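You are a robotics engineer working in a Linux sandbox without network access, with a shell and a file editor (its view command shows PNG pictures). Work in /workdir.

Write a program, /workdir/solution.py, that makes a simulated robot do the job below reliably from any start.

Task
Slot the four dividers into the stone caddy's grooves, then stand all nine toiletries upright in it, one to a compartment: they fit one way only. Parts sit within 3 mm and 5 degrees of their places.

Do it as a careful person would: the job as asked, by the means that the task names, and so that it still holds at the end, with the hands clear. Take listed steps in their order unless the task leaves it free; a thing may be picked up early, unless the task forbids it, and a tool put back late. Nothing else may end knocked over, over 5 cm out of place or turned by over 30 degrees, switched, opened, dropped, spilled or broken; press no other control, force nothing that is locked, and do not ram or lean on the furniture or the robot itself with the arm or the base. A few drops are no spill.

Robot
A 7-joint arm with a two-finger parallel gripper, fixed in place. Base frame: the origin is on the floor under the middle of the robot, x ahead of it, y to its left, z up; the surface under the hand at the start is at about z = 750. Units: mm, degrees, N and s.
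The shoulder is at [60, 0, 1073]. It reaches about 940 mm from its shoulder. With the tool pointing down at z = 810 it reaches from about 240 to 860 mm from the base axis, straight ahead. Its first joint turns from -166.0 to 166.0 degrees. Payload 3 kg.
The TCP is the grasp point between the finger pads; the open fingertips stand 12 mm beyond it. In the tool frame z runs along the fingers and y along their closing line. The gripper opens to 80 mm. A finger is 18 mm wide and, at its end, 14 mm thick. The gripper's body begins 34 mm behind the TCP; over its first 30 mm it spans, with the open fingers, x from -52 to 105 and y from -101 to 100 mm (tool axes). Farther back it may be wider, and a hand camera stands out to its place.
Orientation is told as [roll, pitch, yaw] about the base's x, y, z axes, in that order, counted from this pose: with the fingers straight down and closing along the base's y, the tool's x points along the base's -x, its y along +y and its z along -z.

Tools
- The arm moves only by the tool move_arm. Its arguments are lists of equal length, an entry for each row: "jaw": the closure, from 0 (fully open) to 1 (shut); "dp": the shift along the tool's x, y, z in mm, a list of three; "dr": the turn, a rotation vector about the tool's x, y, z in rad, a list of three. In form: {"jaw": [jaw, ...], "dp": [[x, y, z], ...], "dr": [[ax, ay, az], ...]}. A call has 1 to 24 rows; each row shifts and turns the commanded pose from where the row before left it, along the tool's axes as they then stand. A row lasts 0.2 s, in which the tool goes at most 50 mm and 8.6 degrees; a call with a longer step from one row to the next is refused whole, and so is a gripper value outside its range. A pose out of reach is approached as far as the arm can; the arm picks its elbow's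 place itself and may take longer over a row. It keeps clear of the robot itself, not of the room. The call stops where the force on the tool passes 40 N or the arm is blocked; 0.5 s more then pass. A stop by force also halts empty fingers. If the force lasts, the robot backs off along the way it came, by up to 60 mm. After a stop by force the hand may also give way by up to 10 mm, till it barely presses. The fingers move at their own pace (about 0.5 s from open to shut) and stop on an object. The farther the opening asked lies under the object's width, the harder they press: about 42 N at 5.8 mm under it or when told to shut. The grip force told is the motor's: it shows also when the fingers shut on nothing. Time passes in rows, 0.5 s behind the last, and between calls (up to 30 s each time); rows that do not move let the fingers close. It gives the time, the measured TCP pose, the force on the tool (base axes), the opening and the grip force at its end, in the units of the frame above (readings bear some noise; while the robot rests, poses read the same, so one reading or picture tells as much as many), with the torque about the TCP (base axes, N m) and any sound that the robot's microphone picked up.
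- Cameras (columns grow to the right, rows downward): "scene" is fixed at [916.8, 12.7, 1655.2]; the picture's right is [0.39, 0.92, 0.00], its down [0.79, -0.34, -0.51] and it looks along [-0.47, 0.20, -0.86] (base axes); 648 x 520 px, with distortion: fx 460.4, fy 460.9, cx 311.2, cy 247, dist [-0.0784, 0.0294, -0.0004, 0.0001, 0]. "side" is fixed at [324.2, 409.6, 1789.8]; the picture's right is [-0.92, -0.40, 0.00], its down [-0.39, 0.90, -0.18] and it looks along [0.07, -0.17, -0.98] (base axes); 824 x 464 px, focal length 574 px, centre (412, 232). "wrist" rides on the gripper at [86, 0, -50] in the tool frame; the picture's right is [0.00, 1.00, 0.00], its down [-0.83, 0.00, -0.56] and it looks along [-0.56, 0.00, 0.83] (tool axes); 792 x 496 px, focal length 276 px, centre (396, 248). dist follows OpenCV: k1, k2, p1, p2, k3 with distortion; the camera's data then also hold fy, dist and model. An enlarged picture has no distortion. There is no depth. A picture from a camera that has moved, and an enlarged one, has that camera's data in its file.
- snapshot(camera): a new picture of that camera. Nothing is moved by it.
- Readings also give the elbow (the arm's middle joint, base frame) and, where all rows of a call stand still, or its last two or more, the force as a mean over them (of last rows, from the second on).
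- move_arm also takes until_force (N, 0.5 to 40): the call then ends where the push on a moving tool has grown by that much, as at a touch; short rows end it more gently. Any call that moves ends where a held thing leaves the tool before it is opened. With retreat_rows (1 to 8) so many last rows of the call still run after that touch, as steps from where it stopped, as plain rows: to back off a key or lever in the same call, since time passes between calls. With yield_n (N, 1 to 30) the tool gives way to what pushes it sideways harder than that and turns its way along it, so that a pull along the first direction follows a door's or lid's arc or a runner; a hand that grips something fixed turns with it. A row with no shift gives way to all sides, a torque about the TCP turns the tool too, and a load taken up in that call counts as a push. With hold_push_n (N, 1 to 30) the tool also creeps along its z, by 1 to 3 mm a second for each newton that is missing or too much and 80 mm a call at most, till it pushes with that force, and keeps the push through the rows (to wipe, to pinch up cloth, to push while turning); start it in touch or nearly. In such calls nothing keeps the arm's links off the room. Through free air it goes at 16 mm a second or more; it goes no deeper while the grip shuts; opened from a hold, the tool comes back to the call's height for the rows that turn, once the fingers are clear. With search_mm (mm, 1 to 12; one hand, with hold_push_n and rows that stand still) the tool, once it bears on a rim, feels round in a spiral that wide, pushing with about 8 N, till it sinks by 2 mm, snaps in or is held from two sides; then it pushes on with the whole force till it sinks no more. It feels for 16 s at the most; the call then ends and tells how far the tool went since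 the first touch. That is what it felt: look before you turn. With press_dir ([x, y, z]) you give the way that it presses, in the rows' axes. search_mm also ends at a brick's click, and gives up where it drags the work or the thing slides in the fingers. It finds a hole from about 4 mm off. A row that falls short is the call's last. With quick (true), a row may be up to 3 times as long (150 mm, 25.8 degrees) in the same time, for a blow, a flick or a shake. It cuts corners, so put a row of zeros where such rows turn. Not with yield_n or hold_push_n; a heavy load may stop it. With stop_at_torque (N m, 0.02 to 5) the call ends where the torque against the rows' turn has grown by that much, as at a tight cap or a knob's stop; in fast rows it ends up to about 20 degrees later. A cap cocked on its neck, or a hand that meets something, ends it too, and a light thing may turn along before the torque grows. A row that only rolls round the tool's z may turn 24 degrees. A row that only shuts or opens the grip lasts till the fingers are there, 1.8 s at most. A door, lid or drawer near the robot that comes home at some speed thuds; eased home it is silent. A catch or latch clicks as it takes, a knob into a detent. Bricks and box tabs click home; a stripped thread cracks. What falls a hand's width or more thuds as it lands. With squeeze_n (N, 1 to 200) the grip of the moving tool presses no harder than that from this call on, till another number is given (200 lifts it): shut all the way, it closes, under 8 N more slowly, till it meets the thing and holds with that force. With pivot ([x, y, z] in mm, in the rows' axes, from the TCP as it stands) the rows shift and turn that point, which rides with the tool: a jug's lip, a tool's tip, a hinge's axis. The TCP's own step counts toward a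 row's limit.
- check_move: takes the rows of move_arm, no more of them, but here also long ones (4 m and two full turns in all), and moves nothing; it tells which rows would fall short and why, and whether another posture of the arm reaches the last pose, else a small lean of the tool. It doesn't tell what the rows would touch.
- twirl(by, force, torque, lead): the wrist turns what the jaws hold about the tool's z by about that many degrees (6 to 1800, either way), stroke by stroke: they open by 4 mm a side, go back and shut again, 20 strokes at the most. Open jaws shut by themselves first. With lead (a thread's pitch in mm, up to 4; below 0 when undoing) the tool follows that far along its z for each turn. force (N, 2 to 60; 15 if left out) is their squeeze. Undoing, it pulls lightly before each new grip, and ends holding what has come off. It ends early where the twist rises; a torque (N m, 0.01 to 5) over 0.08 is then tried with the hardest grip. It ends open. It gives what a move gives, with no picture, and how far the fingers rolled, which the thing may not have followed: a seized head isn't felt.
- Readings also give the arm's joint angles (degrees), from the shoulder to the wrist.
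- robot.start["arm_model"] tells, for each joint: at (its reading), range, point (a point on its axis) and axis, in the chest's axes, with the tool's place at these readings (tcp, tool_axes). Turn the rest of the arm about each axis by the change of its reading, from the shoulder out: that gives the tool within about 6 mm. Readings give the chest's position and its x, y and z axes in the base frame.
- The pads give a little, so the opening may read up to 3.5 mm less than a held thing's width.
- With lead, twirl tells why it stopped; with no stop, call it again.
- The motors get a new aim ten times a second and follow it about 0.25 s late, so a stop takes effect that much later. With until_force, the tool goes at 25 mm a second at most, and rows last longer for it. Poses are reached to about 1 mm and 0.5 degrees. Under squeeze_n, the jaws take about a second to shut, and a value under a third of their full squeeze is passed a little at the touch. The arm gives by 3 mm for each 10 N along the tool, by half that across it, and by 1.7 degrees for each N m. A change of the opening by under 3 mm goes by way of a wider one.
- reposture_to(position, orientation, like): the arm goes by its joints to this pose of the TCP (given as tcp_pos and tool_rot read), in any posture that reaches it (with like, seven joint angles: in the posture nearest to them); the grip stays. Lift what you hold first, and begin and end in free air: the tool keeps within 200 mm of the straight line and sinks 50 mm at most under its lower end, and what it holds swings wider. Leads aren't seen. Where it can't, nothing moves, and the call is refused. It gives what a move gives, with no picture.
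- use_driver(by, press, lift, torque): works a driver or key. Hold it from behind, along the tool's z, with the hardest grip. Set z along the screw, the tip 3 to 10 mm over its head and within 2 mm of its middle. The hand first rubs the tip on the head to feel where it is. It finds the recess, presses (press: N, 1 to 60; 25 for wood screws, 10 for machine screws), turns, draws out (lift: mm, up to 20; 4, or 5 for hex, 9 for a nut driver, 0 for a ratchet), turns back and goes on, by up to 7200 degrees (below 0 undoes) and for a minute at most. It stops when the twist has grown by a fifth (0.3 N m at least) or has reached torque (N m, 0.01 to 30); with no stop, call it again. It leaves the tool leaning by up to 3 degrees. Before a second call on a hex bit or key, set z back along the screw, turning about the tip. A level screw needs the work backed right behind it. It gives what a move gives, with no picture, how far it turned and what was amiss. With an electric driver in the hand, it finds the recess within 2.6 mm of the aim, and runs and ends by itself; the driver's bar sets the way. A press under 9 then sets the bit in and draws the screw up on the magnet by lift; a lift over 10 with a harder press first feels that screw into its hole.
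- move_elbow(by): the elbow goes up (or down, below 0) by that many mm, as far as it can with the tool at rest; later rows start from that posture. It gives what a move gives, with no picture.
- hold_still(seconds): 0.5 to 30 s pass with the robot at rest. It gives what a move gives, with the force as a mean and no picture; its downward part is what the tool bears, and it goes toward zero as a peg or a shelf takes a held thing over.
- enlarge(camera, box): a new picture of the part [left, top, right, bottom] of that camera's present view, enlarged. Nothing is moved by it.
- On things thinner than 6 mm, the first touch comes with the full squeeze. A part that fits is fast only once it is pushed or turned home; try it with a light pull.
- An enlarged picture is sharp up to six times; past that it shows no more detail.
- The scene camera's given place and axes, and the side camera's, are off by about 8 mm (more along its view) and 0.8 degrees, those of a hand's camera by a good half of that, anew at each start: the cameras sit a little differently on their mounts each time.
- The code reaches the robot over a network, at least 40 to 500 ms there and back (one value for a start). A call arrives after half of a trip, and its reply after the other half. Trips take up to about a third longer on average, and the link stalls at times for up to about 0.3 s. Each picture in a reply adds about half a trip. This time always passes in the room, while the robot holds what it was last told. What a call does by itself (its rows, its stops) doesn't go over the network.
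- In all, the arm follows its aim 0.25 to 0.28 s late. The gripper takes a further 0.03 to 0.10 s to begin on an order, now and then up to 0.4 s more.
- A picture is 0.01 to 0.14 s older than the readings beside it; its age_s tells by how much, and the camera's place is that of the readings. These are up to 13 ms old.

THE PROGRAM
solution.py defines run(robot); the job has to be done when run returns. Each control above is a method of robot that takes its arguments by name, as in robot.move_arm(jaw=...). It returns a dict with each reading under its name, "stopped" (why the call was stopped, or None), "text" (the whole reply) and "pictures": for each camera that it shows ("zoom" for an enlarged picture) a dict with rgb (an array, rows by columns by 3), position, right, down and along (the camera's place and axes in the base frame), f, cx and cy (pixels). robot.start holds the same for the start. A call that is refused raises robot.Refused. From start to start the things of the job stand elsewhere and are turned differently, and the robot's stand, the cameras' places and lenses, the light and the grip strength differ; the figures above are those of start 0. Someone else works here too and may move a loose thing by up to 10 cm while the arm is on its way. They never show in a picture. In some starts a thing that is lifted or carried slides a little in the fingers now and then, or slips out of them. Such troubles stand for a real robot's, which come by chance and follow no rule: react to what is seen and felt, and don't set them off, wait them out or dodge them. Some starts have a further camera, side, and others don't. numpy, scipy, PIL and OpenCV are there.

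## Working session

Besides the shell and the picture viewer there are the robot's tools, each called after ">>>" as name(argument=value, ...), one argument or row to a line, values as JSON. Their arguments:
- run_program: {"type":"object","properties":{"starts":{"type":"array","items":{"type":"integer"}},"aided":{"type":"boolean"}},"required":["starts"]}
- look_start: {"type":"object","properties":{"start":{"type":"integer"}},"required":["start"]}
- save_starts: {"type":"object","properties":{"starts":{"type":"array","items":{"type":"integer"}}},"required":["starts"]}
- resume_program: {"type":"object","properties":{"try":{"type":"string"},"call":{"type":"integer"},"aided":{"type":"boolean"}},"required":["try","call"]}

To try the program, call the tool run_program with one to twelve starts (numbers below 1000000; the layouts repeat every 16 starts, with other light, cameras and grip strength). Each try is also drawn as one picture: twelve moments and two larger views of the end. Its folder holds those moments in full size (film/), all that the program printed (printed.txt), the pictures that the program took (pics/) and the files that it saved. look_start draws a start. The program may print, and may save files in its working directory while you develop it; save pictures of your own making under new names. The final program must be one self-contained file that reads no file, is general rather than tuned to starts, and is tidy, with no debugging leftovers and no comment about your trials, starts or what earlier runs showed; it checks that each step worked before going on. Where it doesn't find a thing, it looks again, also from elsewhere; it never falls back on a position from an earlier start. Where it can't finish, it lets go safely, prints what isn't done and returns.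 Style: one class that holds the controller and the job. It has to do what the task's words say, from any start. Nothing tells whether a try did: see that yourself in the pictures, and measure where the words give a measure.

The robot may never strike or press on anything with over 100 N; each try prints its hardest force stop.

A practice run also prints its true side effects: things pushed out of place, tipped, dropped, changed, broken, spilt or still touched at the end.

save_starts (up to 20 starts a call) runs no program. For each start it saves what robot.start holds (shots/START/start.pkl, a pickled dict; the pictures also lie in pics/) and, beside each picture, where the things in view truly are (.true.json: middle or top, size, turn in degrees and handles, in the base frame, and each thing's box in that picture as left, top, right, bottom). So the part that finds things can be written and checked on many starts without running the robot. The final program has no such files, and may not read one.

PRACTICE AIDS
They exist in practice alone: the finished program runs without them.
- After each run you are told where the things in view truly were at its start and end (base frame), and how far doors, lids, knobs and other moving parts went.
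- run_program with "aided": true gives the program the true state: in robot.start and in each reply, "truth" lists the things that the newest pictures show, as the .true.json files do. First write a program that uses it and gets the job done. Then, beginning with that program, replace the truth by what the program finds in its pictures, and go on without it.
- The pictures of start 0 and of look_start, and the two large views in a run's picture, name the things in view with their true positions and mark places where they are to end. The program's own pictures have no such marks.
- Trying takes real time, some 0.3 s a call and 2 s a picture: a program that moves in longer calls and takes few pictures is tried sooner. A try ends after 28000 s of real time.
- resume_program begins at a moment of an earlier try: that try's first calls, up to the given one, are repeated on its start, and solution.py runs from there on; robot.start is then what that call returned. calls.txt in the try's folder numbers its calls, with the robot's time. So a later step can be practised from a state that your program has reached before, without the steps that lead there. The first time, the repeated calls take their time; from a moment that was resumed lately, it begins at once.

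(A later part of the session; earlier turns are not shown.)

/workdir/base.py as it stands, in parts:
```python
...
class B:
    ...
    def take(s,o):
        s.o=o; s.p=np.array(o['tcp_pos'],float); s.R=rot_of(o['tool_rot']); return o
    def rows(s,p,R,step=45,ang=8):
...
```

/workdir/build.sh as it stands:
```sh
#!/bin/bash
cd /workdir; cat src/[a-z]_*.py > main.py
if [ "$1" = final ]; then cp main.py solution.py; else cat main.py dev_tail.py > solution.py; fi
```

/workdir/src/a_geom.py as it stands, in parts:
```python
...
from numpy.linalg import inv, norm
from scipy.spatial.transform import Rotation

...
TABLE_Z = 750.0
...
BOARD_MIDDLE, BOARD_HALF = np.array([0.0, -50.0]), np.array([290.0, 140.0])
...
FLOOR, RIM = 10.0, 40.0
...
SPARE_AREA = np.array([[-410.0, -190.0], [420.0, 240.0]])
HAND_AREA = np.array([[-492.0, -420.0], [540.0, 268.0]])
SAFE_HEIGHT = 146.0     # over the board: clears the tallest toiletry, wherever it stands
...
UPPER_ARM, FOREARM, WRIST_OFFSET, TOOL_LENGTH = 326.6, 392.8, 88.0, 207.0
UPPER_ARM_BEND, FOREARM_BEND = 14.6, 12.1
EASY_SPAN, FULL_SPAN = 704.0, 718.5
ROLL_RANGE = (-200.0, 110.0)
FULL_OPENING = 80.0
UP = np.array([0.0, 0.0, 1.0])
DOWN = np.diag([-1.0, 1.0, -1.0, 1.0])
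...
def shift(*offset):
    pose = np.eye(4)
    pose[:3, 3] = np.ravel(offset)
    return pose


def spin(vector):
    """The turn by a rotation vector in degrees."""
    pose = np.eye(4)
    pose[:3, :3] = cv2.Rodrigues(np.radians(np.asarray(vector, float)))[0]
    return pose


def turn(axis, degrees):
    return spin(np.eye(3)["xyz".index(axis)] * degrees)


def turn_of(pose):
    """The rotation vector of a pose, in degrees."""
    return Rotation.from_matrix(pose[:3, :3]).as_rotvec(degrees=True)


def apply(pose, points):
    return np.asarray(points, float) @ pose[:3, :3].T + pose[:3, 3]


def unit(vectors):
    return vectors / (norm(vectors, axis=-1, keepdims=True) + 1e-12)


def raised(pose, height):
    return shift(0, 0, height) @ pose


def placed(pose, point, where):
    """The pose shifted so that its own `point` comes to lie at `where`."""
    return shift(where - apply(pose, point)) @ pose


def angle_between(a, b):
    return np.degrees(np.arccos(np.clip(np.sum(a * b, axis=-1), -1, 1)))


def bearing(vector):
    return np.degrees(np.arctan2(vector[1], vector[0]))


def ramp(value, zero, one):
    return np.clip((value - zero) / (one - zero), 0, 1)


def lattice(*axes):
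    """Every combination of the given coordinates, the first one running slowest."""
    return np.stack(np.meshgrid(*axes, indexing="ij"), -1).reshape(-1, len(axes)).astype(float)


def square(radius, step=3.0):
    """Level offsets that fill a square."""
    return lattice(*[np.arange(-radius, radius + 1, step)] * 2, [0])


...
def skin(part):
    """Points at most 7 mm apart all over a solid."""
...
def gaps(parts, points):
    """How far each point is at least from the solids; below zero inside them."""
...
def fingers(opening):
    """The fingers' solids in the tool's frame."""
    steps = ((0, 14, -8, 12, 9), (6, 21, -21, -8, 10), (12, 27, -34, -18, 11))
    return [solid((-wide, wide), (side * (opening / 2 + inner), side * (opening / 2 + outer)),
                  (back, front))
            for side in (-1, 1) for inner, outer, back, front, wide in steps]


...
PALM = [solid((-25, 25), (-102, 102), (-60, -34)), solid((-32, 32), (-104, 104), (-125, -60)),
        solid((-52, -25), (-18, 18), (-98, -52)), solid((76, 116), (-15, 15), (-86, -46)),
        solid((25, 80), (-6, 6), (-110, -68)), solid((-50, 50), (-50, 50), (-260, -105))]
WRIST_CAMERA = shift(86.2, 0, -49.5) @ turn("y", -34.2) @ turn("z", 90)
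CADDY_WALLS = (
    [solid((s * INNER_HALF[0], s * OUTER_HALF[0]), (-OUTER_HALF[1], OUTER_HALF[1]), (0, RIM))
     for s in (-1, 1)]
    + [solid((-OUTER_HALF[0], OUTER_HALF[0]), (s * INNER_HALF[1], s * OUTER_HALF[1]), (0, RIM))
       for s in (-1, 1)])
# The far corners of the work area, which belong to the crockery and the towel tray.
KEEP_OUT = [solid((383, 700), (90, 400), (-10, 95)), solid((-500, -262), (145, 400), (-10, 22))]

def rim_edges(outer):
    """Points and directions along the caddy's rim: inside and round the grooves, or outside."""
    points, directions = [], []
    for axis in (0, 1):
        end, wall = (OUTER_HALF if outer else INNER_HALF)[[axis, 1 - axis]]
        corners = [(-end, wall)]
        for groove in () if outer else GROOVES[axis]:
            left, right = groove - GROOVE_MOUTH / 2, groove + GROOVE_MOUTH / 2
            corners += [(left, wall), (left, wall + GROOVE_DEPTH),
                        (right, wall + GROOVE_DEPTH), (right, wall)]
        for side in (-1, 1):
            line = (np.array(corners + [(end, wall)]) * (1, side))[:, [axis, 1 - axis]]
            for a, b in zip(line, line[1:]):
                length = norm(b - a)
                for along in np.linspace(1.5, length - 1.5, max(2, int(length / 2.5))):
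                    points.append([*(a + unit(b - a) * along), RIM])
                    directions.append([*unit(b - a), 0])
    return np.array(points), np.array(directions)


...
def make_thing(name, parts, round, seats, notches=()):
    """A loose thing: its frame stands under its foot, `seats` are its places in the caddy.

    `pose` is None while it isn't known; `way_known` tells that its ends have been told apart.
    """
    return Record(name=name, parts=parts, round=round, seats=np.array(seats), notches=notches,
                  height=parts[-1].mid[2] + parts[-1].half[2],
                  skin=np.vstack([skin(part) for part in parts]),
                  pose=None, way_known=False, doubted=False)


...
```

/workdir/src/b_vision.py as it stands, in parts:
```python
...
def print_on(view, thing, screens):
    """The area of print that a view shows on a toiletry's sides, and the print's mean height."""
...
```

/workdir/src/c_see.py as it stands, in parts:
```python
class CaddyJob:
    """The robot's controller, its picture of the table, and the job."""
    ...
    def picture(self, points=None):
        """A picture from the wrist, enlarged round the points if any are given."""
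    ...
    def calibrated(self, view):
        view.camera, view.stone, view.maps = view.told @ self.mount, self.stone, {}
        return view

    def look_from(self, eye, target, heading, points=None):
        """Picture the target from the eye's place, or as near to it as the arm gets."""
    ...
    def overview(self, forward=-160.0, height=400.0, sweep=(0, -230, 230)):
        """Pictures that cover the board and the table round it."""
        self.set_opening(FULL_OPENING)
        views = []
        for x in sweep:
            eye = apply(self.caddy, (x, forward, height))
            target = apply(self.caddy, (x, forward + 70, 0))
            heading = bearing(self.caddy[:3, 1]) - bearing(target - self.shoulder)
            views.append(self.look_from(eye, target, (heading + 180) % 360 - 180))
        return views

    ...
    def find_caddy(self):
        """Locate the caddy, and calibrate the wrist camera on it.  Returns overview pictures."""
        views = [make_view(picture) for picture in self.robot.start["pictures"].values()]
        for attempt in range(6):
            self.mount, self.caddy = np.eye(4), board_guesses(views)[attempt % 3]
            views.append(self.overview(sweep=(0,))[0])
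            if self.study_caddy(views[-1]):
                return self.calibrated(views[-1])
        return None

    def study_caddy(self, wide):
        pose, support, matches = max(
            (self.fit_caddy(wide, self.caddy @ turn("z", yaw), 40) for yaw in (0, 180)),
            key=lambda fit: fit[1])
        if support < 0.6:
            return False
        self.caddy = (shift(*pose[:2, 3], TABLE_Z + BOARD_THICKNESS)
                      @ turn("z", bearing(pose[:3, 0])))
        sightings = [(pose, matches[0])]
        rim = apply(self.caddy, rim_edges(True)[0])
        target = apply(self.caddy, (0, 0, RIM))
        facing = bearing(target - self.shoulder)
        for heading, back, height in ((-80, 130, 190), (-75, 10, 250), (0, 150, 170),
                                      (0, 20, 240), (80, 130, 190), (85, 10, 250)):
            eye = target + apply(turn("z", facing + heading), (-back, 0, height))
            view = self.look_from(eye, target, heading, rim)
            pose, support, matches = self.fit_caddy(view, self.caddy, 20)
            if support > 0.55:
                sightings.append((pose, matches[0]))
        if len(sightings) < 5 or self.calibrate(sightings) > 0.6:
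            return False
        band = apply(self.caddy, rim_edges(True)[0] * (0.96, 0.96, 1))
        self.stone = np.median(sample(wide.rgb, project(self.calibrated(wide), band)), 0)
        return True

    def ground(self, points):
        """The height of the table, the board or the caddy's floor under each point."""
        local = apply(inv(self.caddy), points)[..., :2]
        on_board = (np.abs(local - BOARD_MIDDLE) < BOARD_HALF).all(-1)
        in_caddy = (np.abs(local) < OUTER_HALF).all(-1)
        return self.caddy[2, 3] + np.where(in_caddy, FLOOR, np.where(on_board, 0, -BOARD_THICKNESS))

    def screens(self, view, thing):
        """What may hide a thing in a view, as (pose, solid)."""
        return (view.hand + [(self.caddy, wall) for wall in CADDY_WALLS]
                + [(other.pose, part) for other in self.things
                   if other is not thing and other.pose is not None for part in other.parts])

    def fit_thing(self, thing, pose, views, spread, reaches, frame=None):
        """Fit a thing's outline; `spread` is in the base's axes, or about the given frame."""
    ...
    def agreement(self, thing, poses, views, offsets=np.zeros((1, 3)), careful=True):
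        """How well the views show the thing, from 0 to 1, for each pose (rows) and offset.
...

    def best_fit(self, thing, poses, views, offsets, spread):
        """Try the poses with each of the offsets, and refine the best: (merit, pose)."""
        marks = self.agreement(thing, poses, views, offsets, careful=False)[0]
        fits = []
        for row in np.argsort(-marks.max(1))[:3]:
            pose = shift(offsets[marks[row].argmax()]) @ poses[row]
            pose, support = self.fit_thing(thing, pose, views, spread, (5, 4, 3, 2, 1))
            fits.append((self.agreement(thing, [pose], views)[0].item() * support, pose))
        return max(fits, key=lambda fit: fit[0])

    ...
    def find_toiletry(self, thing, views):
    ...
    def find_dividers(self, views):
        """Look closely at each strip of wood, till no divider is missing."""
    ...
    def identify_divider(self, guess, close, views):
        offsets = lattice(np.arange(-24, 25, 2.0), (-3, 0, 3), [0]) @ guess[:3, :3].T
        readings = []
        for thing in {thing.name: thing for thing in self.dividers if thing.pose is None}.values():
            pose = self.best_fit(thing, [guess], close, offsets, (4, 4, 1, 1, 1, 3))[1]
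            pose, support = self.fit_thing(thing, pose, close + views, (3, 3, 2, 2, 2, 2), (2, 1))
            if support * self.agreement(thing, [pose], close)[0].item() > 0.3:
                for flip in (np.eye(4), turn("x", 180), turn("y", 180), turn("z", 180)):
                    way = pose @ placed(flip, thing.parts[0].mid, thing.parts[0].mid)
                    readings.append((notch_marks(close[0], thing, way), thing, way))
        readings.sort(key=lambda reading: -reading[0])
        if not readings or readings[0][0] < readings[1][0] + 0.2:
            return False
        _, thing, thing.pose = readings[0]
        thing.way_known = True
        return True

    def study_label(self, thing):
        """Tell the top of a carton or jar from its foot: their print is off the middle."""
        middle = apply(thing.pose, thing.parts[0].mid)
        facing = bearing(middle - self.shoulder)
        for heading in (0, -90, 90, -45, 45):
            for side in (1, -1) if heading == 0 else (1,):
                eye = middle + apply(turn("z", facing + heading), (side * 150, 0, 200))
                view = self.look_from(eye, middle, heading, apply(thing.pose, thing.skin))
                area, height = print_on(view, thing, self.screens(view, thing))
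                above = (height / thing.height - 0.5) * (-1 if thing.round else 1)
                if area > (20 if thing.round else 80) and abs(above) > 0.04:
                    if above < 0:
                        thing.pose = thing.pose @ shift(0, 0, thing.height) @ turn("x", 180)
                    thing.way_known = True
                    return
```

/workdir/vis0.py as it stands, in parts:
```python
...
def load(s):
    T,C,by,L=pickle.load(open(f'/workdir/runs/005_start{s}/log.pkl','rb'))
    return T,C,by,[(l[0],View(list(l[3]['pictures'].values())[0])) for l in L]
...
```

```bash
cd /workdir && python3 - <<'EOF'
s=open('src/a_geom.py').read()
s=s.replace('''FULL_OPENING = 80.0
''','''FULL_OPENING, PICK_SLACK, RELEASE_SLACK = 80.0, 12.0, 7.0
PITCHES = (0, -10, 10, -20, 20, -30, 30, -38, 38, -45, 45, -53, 53)
''')
s=s.replace('''def ramp(value''','''def wrapped(degrees):
    return (degrees + 180) % 360 - 180


def twist_of(tool):
    """How far a tool that points more or less down is turned about the vertical."""
    upright = tool @ DOWN
    return bearing((upright[0, 0] + upright[1, 1], upright[1, 0] - upright[0, 1]))


def ramp(value''')
s=s.replace('''WRIST_CAMERA = shift(''','''PALM_SKIN = np.vstack([points for part in PALM for points in (part.core, skin(part)[::5])])
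FINGER_SKIN = np.vstack([skin(part) for part in fingers(1.0)])
WRIST_CAMERA = shift(''')
s=s.replace('''# The far corners''','''CADDY_SKIN = np.vstack([skin(wall) for wall in CADDY_WALLS])
# The far corners''')
s=s.replace('''def rim_edges(outer):''','''def hand_skin(opening):
    spread = np.sign(FINGER_SKIN) * (0, opening / 2, 0)
    return np.vstack([FINGER_SKIN + spread, PALM_SKIN])


def rim_edges(outer):''')
open('src/a_geom.py','w').write(s)

s=open('src/c_see.py').read()
s=s.replace('''    def best_fit(self, thing, poses, views, offsets, spread):''','''    def best_fit(self, thing, poses, views, offsets, spread, frame=None):''')
s=s.replace('''views, spread, (5, 4, 3, 2, 1))
            fits''','''views, spread, (5, 4, 3, 2, 1), frame)
            fits''')
s=s.replace('''        _, thing, thing.pose = readings[0]
        thing.way_known = True
''','''        _, thing, pose = readings[0]
        thing.pose, thing.way_known = pose, True
''')
a=s.index('    def study_label')
s=s[:a]+'''    def study_label(self, thing):
        """Tell the top of a carton or jar from its foot: their print is off the middle."""
        middle = apply(thing.pose, thing.parts[0].mid)
        facing = bearing(middle - self.shoulder)
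        area, height = 0, 0
        for heading, side in ((0, 1), (0, -1), (-80, 1), (-80, -1), (80, 1), (80, -1)):
            eye = middle + apply(turn("z", facing + heading), (side * 140, 0, 200))
            view = self.look_from(eye, middle, heading, apply(thing.pose, thing.skin))
            area, height = max((area, height), print_on(view, thing, self.screens(view, thing)))
            if area > 250:
                break
        if area > 50:
            if (height > thing.height / 2) == thing.round:
                thing.pose = thing.pose @ shift(0, 0, thing.height) @ turn("x", 180)
            thing.way_known = True

    def levelled(self, thing, pose):
        """The pose made to rest flat on the ground, or None if it isn't near to that."""
        up = pose[2, :3]
        if thing.round and abs(up[2]) < 0.7:
            face = unit(up * (1, 1, 0))
        else:
            face = np.sign(up) * (np.abs(up) == np.abs(up).max())
        middle, lean = apply(pose, thing.parts[0].mid), angle_between(face, up)
        level = spin(unit(np.cross(pose[:3, :3] @ face, UP)) * lean) @ pose
        level = placed(level, thing.parts[0].mid, middle)
        gap = apply(level, thing.skin)[:, 2].min() - self.ground(middle)
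        return raised(level, -gap) if lean < 3.5 and abs(gap) < 4 else None

    def refit(self, thing, views, radius):
        """Seek a resting thing within `radius` of its pose: (merit, pose)."""
        merit, pose = self.best_fit(thing, [thing.pose], views, square(radius), (4, 4, 2, 2, 2, 5))
        level = self.levelled(thing, pose)
        if level is not None:
            pose = self.fit_thing(thing, level, views, (3, 3, 0.1, 0.05, 0.05, 4), (2, 1))[0]
        return merit, pose

    def in_sight(self, thing, views):
        """The share of a thing's outline that the best of the views shows."""
        whole = 4 * np.sort(thing.parts[0].half)[1:].sum()
        return max(self.agreement(thing, [thing.pose], [view])[1].item() for view in views) / whole

    def survey(self):
        """Look over the table: confirm the things that are known, and search for the others."""
        views = []
        for forward, height in ((-160, 400), (20, 380), (-90, 270)):
            views += self.overview(forward, height)
            for thing in self.things:
                if thing.pose is not None and self.in_sight(thing, views) > 0.3:
                    merit, pose = self.refit(thing, views, 6)
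                    thing.pose = pose if merit > 0.25 else None
            for thing in reversed(self.toiletries):
                if thing.pose is None:
                    self.find_toiletry(thing, views)
            self.find_dividers(views)
            if all(thing.pose is not None for thing in self.things):
                return

    def review(self, thing):
        """Look again at a thing from above it.  Tells if it and its neighbours are as thought."""
        views, was = [self.picture()], apply(thing.pose, thing.parts[0].mid)
        merit, pose = self.refit(thing, views, 12)
        thing.pose = pose if merit > 0.3 else None
        for other in self.things:
            if (other is not thing and other.pose is not None and not other.doubted
                    and norm(other.pose[:3, 3] - was) < 280 and not self.seated(other)
                    and self.in_sight(other, views) > 0.5 and self.refit(other, views, 3)[0] < 0.2):
                other.pose, other.doubted = None, True
                return False
        return thing.pose is not None and norm(apply(pose, thing.parts[0].mid) - was) < 4

    def measure_hold(self):
        """See how the held thing sits in the fingers, in which it may have slid or swung."""
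        thing = self.held
        views = [self.picture(apply(self.tool @ self.hold, thing.skin))]
        spread = (3, 0.7, 3, 0.7, 3, 2)
        pose, support = self.fit_thing(thing, self.tool @ self.hold, views, spread,
                                       (4, 3, 2, 1, 0.6), self.tool)
        merit = support * self.agreement(thing, [pose], views)[0].item()
        if merit < 0.45:
            views.append(self.picture())
            swung = [self.tool @ turn("y", pitch) @ self.hold for pitch in range(-40, 41, 4)]
            slides = square(21)[:, [0, 2, 1]] @ self.tool[:3, :3].T
            other = self.best_fit(thing, swung, views, slides, spread, self.tool)
            if other[0] > merit + 0.05:
                merit, pose = other
        if merit > 0.2:
            self.hold, thing.pose = inv(self.tool) @ pose, pose
        return merit
'''
s=s.replace('''target, (heading + 180) % 360 - 180))''','''target, wrapped(heading)))''')
s=s.replace('''Returns overview pictures."""''','''Tells if that worked."""''')
s=s.replace('''                return self.calibrated(views[-1])
        return None''','''                return True
        return False''')
open('src/c_see.py','w').write(s)
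EOF
cat > src/d_plan.py <<'EOF'

    # ------------------------------------------------------------ moving

    def take_reply(self, reply):
        self.reply = reply
        self.width, self.force = reply["width"], np.array(reply["force"], float)

    def tool_as_read(self):
        pose = shift(self.reply["tcp_pos"])
        pose[:3, :3] = Rotation.from_euler("xyz", self.reply["tool_rot"], degrees=True).as_matrix()
        return pose @ DOWN

    def set_opening(self, opening):
        jaw = float(np.clip(1 - opening / FULL_OPENING, 0, 1))
        if jaw != self.jaw:
            self.jaw = jaw
            self.take_reply(self.robot.move_arm(jaw=[jaw] * 2, dp=[[0, 0, 0]] * 2, dr=[[0, 0, 0]] * 2))

    def follow(self, poses, step=40.0, **guard):
        """Move the tool through the poses.  Returns False if a guarded move met something."""
        path = [self.tool]
        for pose in poses:
            start = path[-1]
            stride, swing = pose[:3, 3] - start[:3, 3], turn_of(inv(start) @ pose)
            count = int(np.ceil(max(norm(stride) / step, norm(swing) / 8.3) - 1e-3))
            path += [shift(stride * k / count) @ start @ spin(swing * k / count)
                     for k in range(1, count + 1)]
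        for first in range(0, len(path) - 1, 24):
            stretch = path[first:first + 25]
            rows = [inv(a) @ b for a, b in zip(stretch, stretch[1:])]
            self.take_reply(self.robot.move_arm(
                jaw=[self.jaw] * len(rows), dp=[row[:3, 3].tolist() for row in rows],
                dr=[np.radians(turn_of(row)).tolist() for row in rows], **guard))
            error = inv(stretch[-1]) @ self.tool_as_read()
            off = max(norm(error[:3, 3]) / 2, norm(turn_of(error)))
            self.tool = self.tool_as_read() if self.reply["stopped"] or off > 1 else stretch[-1]
            self.check_grip()
            if self.reply["stopped"] and guard:
                return False
            if self.reply["stopped"] or off > 4:
                raise RuntimeError(f"the arm didn't get there ({self.reply['stopped']})")
        return True

    def check_grip(self):
        if self.held is not None:
            thing, thing.pose = self.held, self.tool @ self.hold
            if self.width < 0.45 * 2 * min(part.half.min() for part in thing.parts):
                self.held, thing.pose, thing.dropped = None, None, True
                raise RuntimeError(f"the {thing.name} slipped out of the fingers")

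    def posture(self, tools):
        """With the elbow up: the wrist's distance from the shoulder, the last joint's angle, and
        whether the joints keep within their ranges."""
        along, across = tools[..., :3, 2], tools[..., :3, 1]
        hub = tools[..., :3, 3] - TOOL_LENGTH * along - self.shoulder
        hinge = unit(np.cross(UP, hub))
        for _ in range(5):
            wrist = hub - WRIST_OFFSET * unit(np.cross(along, hinge))
            span, ahead = norm(wrist, axis=-1), unit(wrist * (1, 1, 0))
            reach = np.clip(span, 100, FULL_SPAN)
            upper, lower = (np.degrees(np.arccos((reach ** 2 + near ** 2 - far ** 2) / (2 * reach * near)))
                            for near, far in ((UPPER_ARM, FOREARM), (FOREARM, UPPER_ARM)))
            slope = 90 - angle_between(unit(wrist), UP)
            pitch = np.radians(slope - lower - FOREARM_BEND)[..., None]
            forearm, side = ahead * np.cos(pitch) + UP * np.sin(pitch), np.cross(UP, ahead)
            hinge = unit(np.cross(forearm, along))
            sense = np.sign(np.sum(hinge * side, -1))
            hinge = hinge * sense[..., None]
        roll = wrapped(45 + np.degrees(np.arctan2(np.sum(np.cross(hinge, across) * along, -1),
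                                                  np.sum(hinge * across, -1)))) - 45
        able = ((span < FULL_SPAN) & (roll > ROLL_RANGE[0]) & (roll < ROLL_RANGE[1])
                & (90 - slope - upper - UPPER_ARM_BEND < 96)
                & (upper + lower + UPPER_ARM_BEND + FOREARM_BEND < 168)
                & (angle_between(hinge, side) < 70) & (sense * angle_between(forearm, along) > -22))
        return span, roll, able

    def within_reach(self, tool, span):
        """The pose drawn toward the robot till it is within reach and in the hand's area."""
        for _ in range(3):
            excess = max(self.posture(tool)[0] - span, 0)
            tool = shift(1.1 * excess * unit((self.shoulder - tool[:3, 3]) * (1, 1, 0))) @ tool
        corners = apply(inv(self.caddy) @ tool, PALM_SKIN)[:, :2]
        inward = (np.maximum(HAND_AREA[0] - corners.min(0), 0)
                  + np.minimum(HAND_AREA[1] - corners.max(0), 0))
        return shift(self.caddy[:3, :2] @ inward) @ tool

    def way_across(self, goal):
        """Poses from the tool's to the goal, turning the way round that the last joint allows."""
        ends = self.tool, goal
        twists = [twist_of(end) for end in ends]
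        swings = [turn_of(turn("z", -twist) @ end @ DOWN) for twist, end in zip(twists, ends)]
        azimuths = [bearing(end[:3, 3] - self.shoulder) for end in ends]
        allowed = azimuths[1] - azimuths[0] - self.posture(goal)[1] + self.reply["joint angles"][6]
        sweep = allowed + wrapped(twists[1] - twists[0] - allowed)
        stride, swing = goal[:3, 3] - self.tool[:3, 3], swings[1] - swings[0]
        count = int(max(norm(stride) / 36, np.hypot(sweep, norm(swing)) / 7.5)) + 1
        between = [shift(self.tool[:3, 3] + part * stride) @ turn("z", twists[0] + part * sweep)
                   @ spin(swings[0] + part * swing) @ DOWN for part in np.arange(1, count) / count]
        span = max(EASY_SPAN, *self.posture(np.array(ends))[0])
        return [self.tool] + [self.within_reach(pose, span) for pose in between] + [goal]

    def safe_level(self, path):
        """The height for the TCP along a path.  The empty hand keeps above all that may stand in
        its way; a load is carried low, just over the things that it passes."""
        points = hand_skin(self.width)
        if self.held is None:
            return self.caddy[2, 3] + SAFE_HEIGHT - min((points @ pose[2, :3]).min() for pose in path)
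        points, step = np.vstack([points, apply(self.hold, self.held.skin)]), 5.0

        def cells(spots):
            return tuple(np.clip(apply(inv(self.caddy), spots)[:, :2] / step + 150, 0, 299).astype(int).T)

        tops = np.vstack([self.obstacles(self.held).points]
                         + [apply(self.caddy, skin(part)) for part in KEEP_OUT])
        heights = np.full((300, 300), self.caddy[2, 3] + 14, np.float32)
        np.maximum.at(heights, cells(tops), tops[:, 2])
        heights = cv2.dilate(heights, cv2.getStructuringElement(cv2.MORPH_ELLIPSE, (9, 9)))
        return 14 + max((heights[cells(apply(pose, points))] - points @ pose[2, :3]).max()
                        for pose in path)

    def travel(self, goal):
        """Rise, and go across to the goal or to the lowest safe pose above it."""
        path = self.way_across(goal)
        level = self.safe_level(path)
        path = [raised(pose, max(level - pose[2, 3], 0)) for pose in path]
        if path[0][2, 3] > self.tool[2, 3] + 2:
            self.follow(path[:1])
        self.follow(path[1:])

    # ------------------------------------------------------------ planning

    def seated(self, thing):
        """Whether a thing is known to be in its place in the caddy."""
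        if thing.pose is None or thing is self.held or not thing.way_known:
            return False
        errors = inv(self.caddy @ thing.seats) @ thing.pose
        if thing.round:
            askew = angle_between(errors[:, :3, 2], UP)
        else:
            askew = Rotation.from_matrix(errors[:, :3, :3]).magnitude() * 180 / np.pi
        return bool(((norm(errors[:, :3, 3], axis=1) < 3.2) & (askew < 4.5)).any())

    def free_seats(self, thing):
        seats = self.caddy @ thing.seats
        for other in self.dividers:
            if other is not thing and other.name == thing.name and self.seated(other):
                seats = seats[norm(seats[:, :3, 3] - other.pose[:3, 3], axis=1) > 10]
        return seats

    def obstacles(self, thing):
        """Points on everything but the thing; `owners` index `loose` for toiletries to be had."""
        others = [other for other in self.things if other is not thing and other.pose is not None]
        loose = [other for other in others if not other.notches and not self.seated(other)]
        fixed = [other for other in others if all(other is not each for each in loose)]
        clouds = [np.vstack([apply(self.caddy, CADDY_SKIN)]
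                            + [apply(other.pose, other.skin) for other in fixed])]
        clouds += [apply(other.pose, other.skin) for other in loose]
        owners = np.repeat(np.arange(-1, len(loose)), [len(cloud) for cloud in clouds])
        return Record(points=np.vstack(clouds), owners=owners, loose=loose)

    def effort(self, tools, steepest):
        """What tool poses cost the arm; infinite where it can't take them."""
        span, _, able = self.posture(tools)
        tilt = angle_between(tools[..., :3, 2], -UP)
        cost = (tilt / 16) ** 2 + 12 * ramp(span, EASY_SPAN - 15, FULL_SPAN) ** 2
        return np.where(able & (tilt < steepest), cost, np.inf)

    def crowding(self, tool, opening, obstacles):
        """What it costs to lower the hand to a pose, and the loose toiletries that are in its way."""
        points = apply(tool, hand_skin(opening))
        local = apply(inv(self.caddy), points)
        if ((points[:, 2] - self.ground(points)).min() < 2.5 or gaps(KEEP_OUT, local).min() < 5
                or (local[:, :2] < HAND_AREA[0]).any() or (local[:, :2] > HAND_AREA[1]).any()):
            return np.inf, []
        near = apply(inv(tool), obstacles.points)
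        close = (np.abs(near - (30, 0, -120)) < (100, 118, 146)).all(1)
        room, owners = gaps(fingers(opening) + PALM, near[close]), obstacles.owners[close]
        fixed, loose = (room[which].min(initial=99) for which in (owners < 0, owners >= 0))
        if fixed < 1.5:
            return np.inf, []
        blockers = [obstacles.loose[owner] for owner in np.unique(owners[(room < 5) & (owners >= 0)])]
        return 6 * ramp(fixed, 6, 1.5) + 6 * ramp(loose, 16, 5) + 100 * len(blockers), blockers

    def grips(self, thing):
        """The ways to take hold of a thing where it is: tool poses, widths and costs."""
        axes = thing.pose[:3, :3].T
        vertical = np.abs(axes[:, 2]).argmax()
        top = axes[vertical] * np.sign(axes[vertical, 2])
        pitches = [turn("y", pitch) for pitch in PITCHES]
        tools, widths, costs = [], [], []
        for part in thing.parts:
            depths = (4,) if thing.notches else (2, 7, 12)
            rises = [(part.half[vertical] - depth, 0.015 * (12 - depth) ** 2) for depth in depths]
            if part.round and vertical == 2:
                lines = [(thing.pose[:3, :3] @ turn("z", yaw)[:3, 0], 2 * part.half[0], 0)
                         for yaw in range(0, 180, 15)]
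            elif part.round:
                top, rises = UP, [(0, 0.0), (4, 0.3), (8, 1.0)]
                lines = [(unit(np.cross(axes[2], UP)), 2 * part.half[0], part.half[2])]
            else:
                lines = [(axes[axis], 2 * part.half[axis], part.half[3 - axis - vertical])
                         for axis in range(3) if axis != vertical]
            for line, width, half_length in lines:
                if width + PICK_SLACK > FULL_OPENING:
                    continue
                extent = max(half_length - 14, 0) // 7
                for closing in (line, -line):
                    frame, under = np.eye(4), unit(closing * closing[2] - UP)
                    frame[:3, :3] = np.c_[np.cross(closing, under), closing, under]
                    for aside in 7 * np.arange(-extent, extent + 1):
                        for rise, cost in rises:
                            point = apply(thing.pose, part.mid) + aside * unit(np.cross(closing, top)) + rise * top
                            tools += [shift(point) @ frame @ pitch for pitch in pitches]
                            widths += [width] * len(pitches)
                            costs += [cost + (aside / 25) ** 2] * len(pitches)
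        tools = np.array(tools)
        costs = costs + self.effort(tools, 58)
        able = np.isfinite(costs)
        return tools[able], np.array(widths)[able], costs[able]

    def best_move(self, thing, grips, targets, prices, steepest):
        """The cheapest grip and target, with the toiletries in the way; None if there is none."""
        tools, widths, costs = grips
        if not len(tools) or not len(targets):
            return None
        holds = inv(tools) @ thing.pose
        places = targets @ inv(holds)[:, None]
        totals = costs[:, None] + prices + self.effort(places, steepest)
        totals += np.abs(self.posture(places)[1] - self.posture(tools)[1][:, None]) / 300
        obstacles, known, best, least = self.obstacles(thing), {}, None, np.inf
        for row in np.argsort(totals.min(1)):
            if totals[row].min() >= least:
                break
            opening, picking = widths[row] + RELEASE_SLACK, (0, [])
            if thing is not self.held:
                if gaps(fingers(opening) + PALM, apply(holds[row], thing.skin)).min() < 1.9:
                    continue
                picking = self.crowding(tools[row], widths[row] + PICK_SLACK, obstacles)
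            for column in np.argsort(totals[row]):
                cost, place = totals[row, column] + picking[0], places[row, column]
                if cost >= least:
                    break
                key = (opening, *np.round(place[:3] * (30, 30, 30, 1)).ravel())
                if key not in known:
                    known[key] = self.crowding(place, opening, obstacles)
                if cost + known[key][0] < least:
                    least = cost + known[key][0]
                    best = Record(thing=thing, hold=holds[row], width=widths[row], cost=least,
                                  target=targets[column], blockers=picking[1] + known[key][1])
        return best

    def spare_poses(self, thing, rests, shunned):
        """A thing's poses, turned as in `rests`, at the best free spots, and their prices."""
        body = thing.parts[0]
        shape = apply(rests[0], thing.skin) - apply(rests[0], body.mid)
        radius = norm(shape[:, :2], axis=1).max()
        local = lattice(*[np.arange(low + radius, high - radius, 8) for low, high in SPARE_AREA.T], [0])
        off_edge = np.abs((np.abs(local[:, :2] - BOARD_MIDDLE) - BOARD_HALF).max(1))
        spots = apply(self.caddy, local[
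            (off_edge > radius + 4) & (gaps(KEEP_OUT, local) > radius + 20)
            & (np.maximum(np.abs(local[:, 0]) - 200, local[:, 1] - 165) > radius)])
        spots[:, 2] = self.ground(spots) - shape[:, 2].min()
        room = KDTree(self.obstacles(thing).points[:, :2]).query(spots[:, :2])[0] - radius
        prices = (8 * ramp(room, 90, 15) ** 2 + norm(spots - thing.pose[:3, 3], axis=1) / 200
                  + ramp(norm((spots - self.shoulder)[:, :2], axis=1), 620, 800) * 8)
        prices[room < 15] = np.inf
        for point in shunned:
            prices[norm((spots - point)[:, :2], axis=1) < 125 + radius] = np.inf
        poses, chosen = [], []
        while len(poses) < 12 * len(rests) and np.isfinite(prices.min()):
            spot = spots[prices.argmin()]
            poses += [placed(rest, body.mid, spot) for rest in rests]
            chosen += [prices.min()] * len(rests)
            prices[norm(spots - spot, axis=1) < 45] = np.inf
        return np.array(poses), np.array(chosen)

    def plan(self, thing, grips, shunned=()):
        """A move into the caddy; else, or if there are points to shun, one that stands the thing
        at a spare spot; else one that lays it there with its top toward the robot."""
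        move = None
        if thing.way_known and not shunned:
            move = self.best_move(thing, grips, self.free_seats(thing), 0, 32)
        if move is None:
            upright = [turn("z", yaw) for yaw in range(0, 360, 30)]
            move = self.best_move(thing, grips, *self.spare_poses(thing, upright, shunned), 58)
        if move is None and not thing.notches:
            home = bearing(self.shoulder - thing.pose[:3, 3])
            lying = [turn("z", home + yaw) @ turn("y", 90) @ turn("z", roll)
                     for yaw in (-50, -25, 0, 25, 50) for roll in range(0, 360, 90)]
            move = self.best_move(thing, grips, *self.spare_poses(thing, lying, shunned), 58)
        return move

    def next_move(self, thing, shunned=(), depth=3):
        """The move that brings a thing on, or first one that clears the way for it."""
        move = self.plan(thing, self.grips(thing), shunned)
        if move is None or not move.blockers:
            return move
        shunned = [*shunned, thing.pose[:3, 3], move.target[:3, 3]]
        for blocker in move.blockers if depth else ():
            clearing = self.next_move(blocker, shunned, depth - 1)
            if clearing is not None:
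                return clearing
        return None
EOF
cat > src/e_job.py <<'EOF'

    # ------------------------------------------------------------ handling

    def pick_up(self, move):
        """Take hold of a thing.  Returns False if a last look shows that something has changed."""
        thing = move.thing
        self.set_opening(FULL_OPENING)
        self.travel(thing.pose @ inv(move.hold))
        if not self.review(thing):
            return False
        tool = thing.pose @ inv(move.hold)
        self.set_opening(move.width + PICK_SLACK)
        self.follow([raised(tool, self.tool[2, 3] - tool[2, 3])])
        if not self.follow([tool], 15, until_force=6):
            raise RuntimeError(f"the hand met something on its way down to the {thing.name}")
        self.set_opening(0)
        if abs(self.width - move.width + 1) > 3:
            raise RuntimeError(f"the fingers didn't close on the {thing.name}")
        self.held, self.hold = thing, move.hold
        return True

    def line_up(self, target, height):
        """Bring the held thing, by sight, to a height over its target."""
        thing = self.held
        for _ in range(4):
            self.measure_hold()
            goal = raised(target, height)
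            if thing.round:
                goal = goal @ turn("z", turn_of(inv(goal) @ thing.pose)[2])
            error = inv(goal) @ thing.pose
            offset, askew = norm(error[:2, 3]), norm(turn_of(error))
            if askew < 0.7:
                goal = placed(thing.pose, (0, 0, 0), goal[:3, 3])
            self.follow([goal @ inv(self.hold)], 10, until_force=10)
            if offset < 0.8 and askew < 1.0:
                return

    def lower(self, target):
        """Lower the held thing till it stands.  Returns how far above its target it stopped."""
        for _ in range(6):
            height = self.held.pose[2, 3] - target[2, 3]
            free = self.follow([raised(self.tool, -height - 2)], 4, until_force=10)
            left = self.held.pose[2, 3] - target[2, 3]
            sideways = (self.force - self.idle_force) * (1, 1, 0)
            if free or left < 1.0 or (height - left < 1.0 and norm(sideways) < 1.5):
                break
            self.follow([shift(0.15 * sideways) @ self.tool])
        return left

    def set_down(self, move):
        """Carry the held thing to its target and let go of it there."""
        thing = self.held
        for attempt in range(5):
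            self.travel(move.target @ inv(self.hold))
            self.measure_hold()
            slid = inv(move.hold) @ self.hold
            if norm(apply(move.hold @ inv(self.hold), (0, 0, 0))) > 3 or norm(turn_of(slid)) > 4:
                move = self.plan(thing, (self.tool[None], [move.width], np.zeros(1)))
                if move is None or move.blockers:
                    raise RuntimeError(f"the {thing.name} has shifted too far in the fingers")
                continue
            in_caddy = move.target[2, 3] > self.caddy[2, 3] + FLOOR / 2
            entry = RIM - FLOOR + 4 if in_caddy else 8
            above = raised(move.target, thing.pose[2, 3] - move.target[2, 3])
            self.follow([above @ inv(self.hold)])
            if not self.follow([raised(move.target, entry) @ inv(self.hold)], 10, until_force=6):
                continue
            if in_caddy:
                self.line_up(move.target, entry)
            self.idle_force = self.force
            if self.lower(move.target) < 4:
                self.let_go(move.target)
                return
        raise RuntimeError(f"the {thing.name} doesn't go into its place")

    def let_go(self, pose):
        """Open the fingers a little, rise, and see where the thing has come to rest."""
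        thing, self.held = self.held, None
        thing.pose = pose
        self.set_opening(self.width + 0.7 + RELEASE_SLACK)
        self.travel(self.tool)
        self.set_opening(FULL_OPENING)
        merit, pose = self.refit(thing, [self.picture(apply(pose, thing.skin))], 3)
        thing.pose = pose if merit > 0.2 else None
        for other in self.things:
            other.doubted = False

    def recover(self):
        """After a setback: put down what is held, and get the hand clear."""
        if self.held is not None:
            thing = self.held
            move = self.plan(thing, (self.tool[None], [self.width], np.zeros(1)), [self.caddy[:3, 3]])
            if move is not None and not move.blockers:
                self.travel(move.target @ inv(self.hold))
            lowest = apply(self.held.pose, thing.skin)[:, 2].min()
            self.follow([raised(self.tool, TABLE_Z - lowest - 5)], 5, until_force=5)
            self.let_go(thing.pose)
        else:
            self.set_opening(max(self.width + RELEASE_SLACK, FULL_OPENING * (1 - self.jaw)))
            self.travel(self.tool)

    # ------------------------------------------------------------ the job

    def put_away(self, thing):
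        """Work on a thing till it is seen in its place.  Tells if it got there."""
        lost = 0
        for _ in range(14):
            try:
                if sum(other.pose is None for other in self.things) > lost:
                    self.survey()
                    lost = sum(other.pose is None for other in self.things)
                if thing.pose is None or self.seated(thing):
                    break
                if not thing.way_known and not thing.notches:
                    self.study_label(thing)
                move = self.next_move(thing)
                if move is None:
                    print(f"There is no way to move the {thing.name}.")
                    break
                if self.pick_up(move):
                    self.set_down(move)
            except RuntimeError as setback:
                print(f"Setback: {setback}.")
                self.recover()
                self.survey()
        return self.seated(thing)

    def run(self):
        if not self.find_caddy():
            print("Not done: the caddy wasn't found.")
            return
        for _ in range(3):
            if all(self.put_away(thing) for thing in self.dividers):
                for thing in self.toiletries:
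                    self.put_away(thing)
            self.survey()
            if all(self.seated(thing) for thing in self.things):
                print("Done: four dividers and nine toiletries are in the caddy.")
                return
        print("Not in the caddy:", ", ".join(t.name for t in self.things if not self.seated(t)))


def run(robot):
    CaddyJob(robot).run()
EOF
sed -i 's/^from scipy.spatial.transform import Rotation/from scipy.spatial import KDTree\nfrom scipy.spatial.transform import Rotation/; s/pose=None, way_known=False, doubted=False)/pose=None, way_known=False, doubted=False, dropped=False)/' src/a_geom.py
sed -i 's/            thing, thing.pose = self.held, self.tool @ self.hold/            thing = self.held\n            thing.pose = self.tool @ self.hold/' src/d_plan.py
./build.sh; python3 -c "
import json
d=json.load(open('shots/1/pics/000_scene.true.json')); print(d.keys()); 
for t in d['things']: print({k:v for k,v in t.items() if k!='box'})
" | cut -c1-200; ls shots/1/pics
```

```text
dict_keys(['time_s', 'things'])
{'name': 'long divider', 'centre': [453.0, 227.0, 774.0], 'size': [155.0, 4.0, 30.0], 'yaw': -45.0, 'tilt': 0, 'foot_top_z': [759.0, 789.0]}
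{'name': 'short divider', 'centre': [595.0, 86.0, 774.0], 'size': [139.0, 4.0, 30.0], 'yaw': 135.0, 'tilt': 180, 'foot_top_z': [759.0, 789.0]}
{'name': 'long divider', 'centre': [624.0, 115.0, 774.0], 'size': [155.0, 4.0, 30.0], 'yaw': 135.0, 'tilt': 0, 'foot_top_z': [759.0, 789.0]}
{'name': 'short divider', 'centre': [483.0, 257.0, 774.0], 'size': [139.0, 4.0, 30.0], 'yaw': -45.0, 'tilt': 180, 'foot_top_z': [759.0, 789.0]}
{'name': 'cold cream jar', 'centre': [807.0, -83.0, 775.0], 'size': [51.0, 51.0, 50.0], 'yaw': -14.0, 'tilt': 0, 'foot_top_z': [750.0, 800.0]}
{'name': 'lip balm', 'centre': [332.0, 350.0, 791.0], 'size': [25.0, 25.0, 64.0], 'yaw': 133.0, 'tilt': 0, 'foot_top_z': [759.0, 823.0]}
{'name': 'soap carton', 'centre': [403.0, 535.0, 785.0], 'size': [29.0, 51.0, 70.0], 'yaw': 116.0, 'tilt': 0, 'foot_top_z': [750.0, 820.0]}
{'name': 'cotton bud box', 'centre': [768.0, 96.0, 799.0], 'size': [43.0, 51.0, 80.0], 'yaw': 168.0, 'tilt': 0, 'foot_top_z': [759.0, 839.0]}
{'name': 'nail polish', 'centre': [673.0, 124.0, 799.0], 'size': [29.0, 37.0, 80.0], 'yaw': -3.0, 'tilt': 0, 'foot_top_z': [759.0, 839.0]}
{'name': 'scent bottle', 'centre': [511.0, 363.0, 804.0], 'size': [43.0, 25.0, 90.0], 'yaw': -14.0, 'tilt': 0, 'foot_top_z': [759.0, 849.0]}
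{'name': 'rose water bottle', 'centre': [818.0, 324.0, 762.0], 'size': [57.0, 25.0, 102.0], 'yaw': -26.0, 'tilt': 90, 'foot_top_z': [750.0, 775.0]}
{'name': 'talc tin', 'centre': [725.0, 175.0, 816.0], 'size': [57.0, 37.0, 114.0], 'yaw': -39.0, 'tilt': 0, 'foot_top_z': [759.0, 873.0]}
{'name': 'hair oil bottle', 'centre': [447.0, 393.0, 819.0], 'size': [37.0, 37.0, 120.0], 'yaw': 164.0, 'tilt': 0, 'foot_top_z': [759.0, 879.0]}
{'name': 'black work board', 'centre': [605.0, 237.0, 760.0], 'size': [580.0, 280.0, 21.0], 'yaw': -45.0, 'tilt': 0, 'foot_top_z': [750.0, 771.0]}
{'name': 'stone caddy', 'centre': [640.0, 272.0, 779.0], 'size': [170.0, 154.0, 40.0], 'yaw': -45.0, 'tilt': 0, 'foot_top_z': [759.0, 799.0]}
000_scene.json
000_scene.png
000_scene.true.json
000_side.json
000_side.png
000_side.true.json
000_wrist.json
000_wrist.png
000_wrist.true.json
```

```bash
cd /workdir && cat > t_plan.py <<'EOF'
import pickle,time,sys,json,glob,numpy as np
from main import *
np.set_printoptions(precision=1,suppress=True,linewidth=170)
class R: pass
def world(s,flip=0):
    st=pickle.load(open(f'shots/{s}/start.pkl','rb')); r=R(); r.start=st; j=CaddyJob(r)
    T={}
    for f in glob.glob(f'shots/{s}/pics/*.true.json'):
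        for t in json.load(open(f))['things']: T[t['name']]=t
    c=T['stone caddy']; j.caddy=shift(c['centre'][0],c['centre'][1],759)@turn('z',c['yaw'])
    for d,(u,v) in zip(j.dividers,((-100,-164),(100,-122),(100,-164),(-100,-122))):
        d.pose=j.caddy@shift(u,v,0)@turn('z',180*(u>0)); d.way_known=True
    for th in j.toiletries:
        t=T[th.name]; R_=turn('z',t['yaw'])
        if t['tilt']>45:
            thick=t['foot_top_z'][1]-t['foot_top_z'][0]
            roll=0 if th.round or abs(thick-t['size'][1])<abs(thick-t['size'][0]) else 90
            R_=turn('z',t['yaw']+180*flip)@turn('x',90)@turn('z',roll)
        th.pose=placed(R_,(0,0,th.height/2),np.array(t['centre'])); th.way_known=True
        lv=j.levelled(th,th.pose)
        if lv is not None: th.pose=lv
    return j,any(T[th.name]['tilt']>45 for th in j.toiletries)
def fake_travel(j,goal):
    path=j.way_across(goal); level=j.safe_level(path)
    path=np.array([raised(p,max(level-p[2,3],0)) for p in path]); span,roll,able=j.posture(path)
    j.tool=goal; j.reply=dict(j.reply); j.reply['joint angles']=[0]*6+[j.posture(goal)[1]]
    return '' if able.all() else '!%d/%d(sp%.0f)'%((~able).sum(),len(able),span.max())
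if __name__=='__main__':
  for s in map(int,sys.argv[1:]) if sys.argv[1:] else range(16):
    for flip in (0,1):
        j,lying=world(s,flip)
        if flip and not lying: continue
        t0=time.time(); out=[]; n=0; worst=0
        for th in j.things:
            for k in range(8):
                if j.seated(th): break
                t=time.time(); m=j.next_move(th); worst=max(worst,time.time()-t)
                if m is None: out.append('NOWAY '+th.name); break
                a,b=m.thing.pose@inv(m.hold),m.target@inv(m.hold)
                j.width=80; w=fake_travel(j,a); j.held,j.hold,j.width=m.thing,m.hold,m.width; w+=fake_travel(j,b); j.held=None
                m.thing.pose=m.target; n+=1
                ta,tb=[angle_between(x[:3,2],-UP) for x in (a,b)]
                if w or not j.seated(m.thing) or m.cost>9 or max(ta,tb)>15:
                    out.append('%s%s c%.0f t%.0f/%.0f s%.0f/%.0f%s'%(m.thing.name[:5],'' if j.seated(m.thing) else '->%s%s'%(apply(inv(j.caddy),m.target[:3,3])[:2].round().astype(int),'' if m.target[2,2]>.9 else 'L'),m.cost,ta,tb,j.posture(a)[0],j.posture(b)[0],w))
        print(s,flip,'moves',n,'%.0fs worst %.1f'%(time.time()-t0,worst),'; '.join(out),flush=True)
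EOF
python3 t_plan.py 0 1 2 3 4 5 6 7 > /tmp/a.txt 2>&1 & python3 t_plan.py 8 9 10 11 12 13 14 15 > /tmp/b.txt 2>&1; wait; cat /tmp/a.txt /tmp/b.txt
```

```text
Traceback (most recent call last):
  File "/workdir/t_plan.py", line 31, in <module>
    j,lying=world(s,flip)
            ~~~~~^^^^^^^^
  File "/workdir/t_plan.py", line 10, in world
    c=T['stone caddy']; j.caddy=shift(c['centre'][0],c['centre'][1],759)@turn('z',c['yaw'])
      ~^^^^^^^^^^^^^^^
KeyError: 'stone caddy'
8 0 moves 12 2s worst 0.5 NOWAY rose water bottle
8 1 moves 12 2s worst 0.5 NOWAY rose water bottle
9 0 moves 21 7s worst 1.4 talc ->[-376 -140] c2 t0/0 s562/421; lip b->[-339   25]L c9 t10/10 s513/519; lip b->[-338   24]L c3 t0/0 s536/538; lip b->[-338   24]L c2 t0/0 s538/538; lip b->[-338   24]L c2 t0/0 s538/538; lip b->[-338   24]L c2 t0/0 s538/538; lip b->[-338   24]L c2 t0/0 s538/538; lip b->[-338   24]L c2 t0/0 s538/538; lip b->[-338   24]L c2 t0/0 s538/538
9 1 moves 21 6s worst 1.1 talc ->[-376 -140] c2 t0/0 s562/421; lip b->[-355   27]L c9 t10/10 s514/598; lip b->[-356   27]L c2 t0/0 s557/557; lip b->[-356   27]L c2 t0/0 s557/557; lip b->[-357   27]L c2 t0/0 s557/557; lip b->[-357   27]L c2 t0/0 s557/557; lip b->[-357   27]L c2 t0/0 s557/557; lip b->[-357   27]L c2 t0/0 s557/557; lip b->[-357   27]L c2 t0/0 s557/557
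Traceback (most recent call last):
  File "/workdir/t_plan.py", line 31, in <module>
    j,lying=world(s,flip)
            ~~~~~^^^^^^^^
  File "/workdir/t_plan.py", line 10, in world
    c=T['stone caddy']; j.caddy=shift(c['centre'][0],c['centre'][1],759)@turn('z',c['yaw'])
      ~^^^^^^^^^^^^^^^
KeyError: 'stone caddy'
```

```bash
cd /workdir && python3 - <<'EOF'
s=open('t_plan.py').read()
s=s.replace("""    c=T['stone caddy']; j.caddy=shift(c['centre'][0],c['centre'][1],759)@turn('z',c['yaw'])""","""    d=json.load(open(f'shots/{s}/pics/000_side.true.json'))['things'][0]; j.caddy=shift(d['centre'])@turn('z',d['yaw'])@shift(100,164,-15)""")
open('t_plan.py','w').write(s)
EOF
python3 - <<'EOF'
import sys; sys.path.insert(0,'/workdir')
from t_plan import *
j,_=world(9); th=j.toiletries[1]; print(th.pose, apply(inv(j.caddy),th.pose[:3,3]))
g=j.grips(th); ob=j.obstacles(th)
T,P=j.spare_poses(th,[turn('z',y) for y in range(0,360,30)],())
print(len(g[0]),len(T),apply(inv(j.caddy),T[::12,:3,3]),P[::12])
for t,w,c in zip(*g):
    h=inv(t)@th.pose; tilt=angle_between(t[:3,2],-UP)
    if tilt<35: continue
    pl=T@inv(h); e=j.effort(pl,58)
    if angle_between(pl[0,:3,2],-UP)>58: continue
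    print('%.0f'%tilt,apply(inv(th.pose),t[:3,3]),'own %.1f'%gaps(fingers(w+7)+PALM,apply(h,th.skin)).min(),'pick',j.crowding(t,w+12,ob)[0],'minz %.1f'%(apply(t,hand_skin(w+12))[:,2].min()-750),'e',e.min().round(1),j.crowding(pl[e.argmin()],w+7,ob)[0])
EOF
```

```text
[[  0.8   0.    0.6 328.9]
 [  0.6  -0.   -0.8 557.9]
 [  0.    1.   -0.  762.5]
 [  0.    0.    0.    1. ]] [-372.2  -17.8    3.5]
164 144 [[-373.5  -17.5   -9. ]
 [-349.5  -57.5   -9. ]
 [-397.5  -57.5   -9. ]
 [-373.5  -97.5   -9. ]
 [-325.5   -1.5   -9. ]
 [-397.5 -137.5   -9. ]
 [-373.5 -177.5   -9. ]
 [-349.5 -137.5   -9. ]
 [-325.5  -97.5   -9. ]
 [-357.5   30.5   -9. ]
 [-309.5   46.5   -9. ]
 [-261.5   54.5    0. ]] [0.  0.2 0.2 0.4 0.6 0.6 0.8 1.7 2.  2.1 2.4 3.2]
38 [ 0.  8. 29.] own 3.5 pick inf minz -14.7 e 10.6 inf
38 [ 0.  8. 29.] own 3.5 pick 206.0 minz 5.5 e 10.6 inf
38 [-0.  0. 54.] own 3.5 pick inf minz -22.7 e 10.6 inf
38 [-0.  4. 54.] own 3.5 pick inf minz -18.7 e 10.6 inf
38 [-0.  8. 54.] own 3.5 pick inf minz -14.7 e 10.6 inf
38 [-0.  0. 54.] own 3.5 pick inf minz -2.5 e 10.6 inf
38 [-0.  4. 54.] own 3.5 pick inf minz 1.5 e 10.6 inf
38 [-0.  8. 54.] own 3.5 pick 206.0 minz 5.5 e 10.6 inf
```

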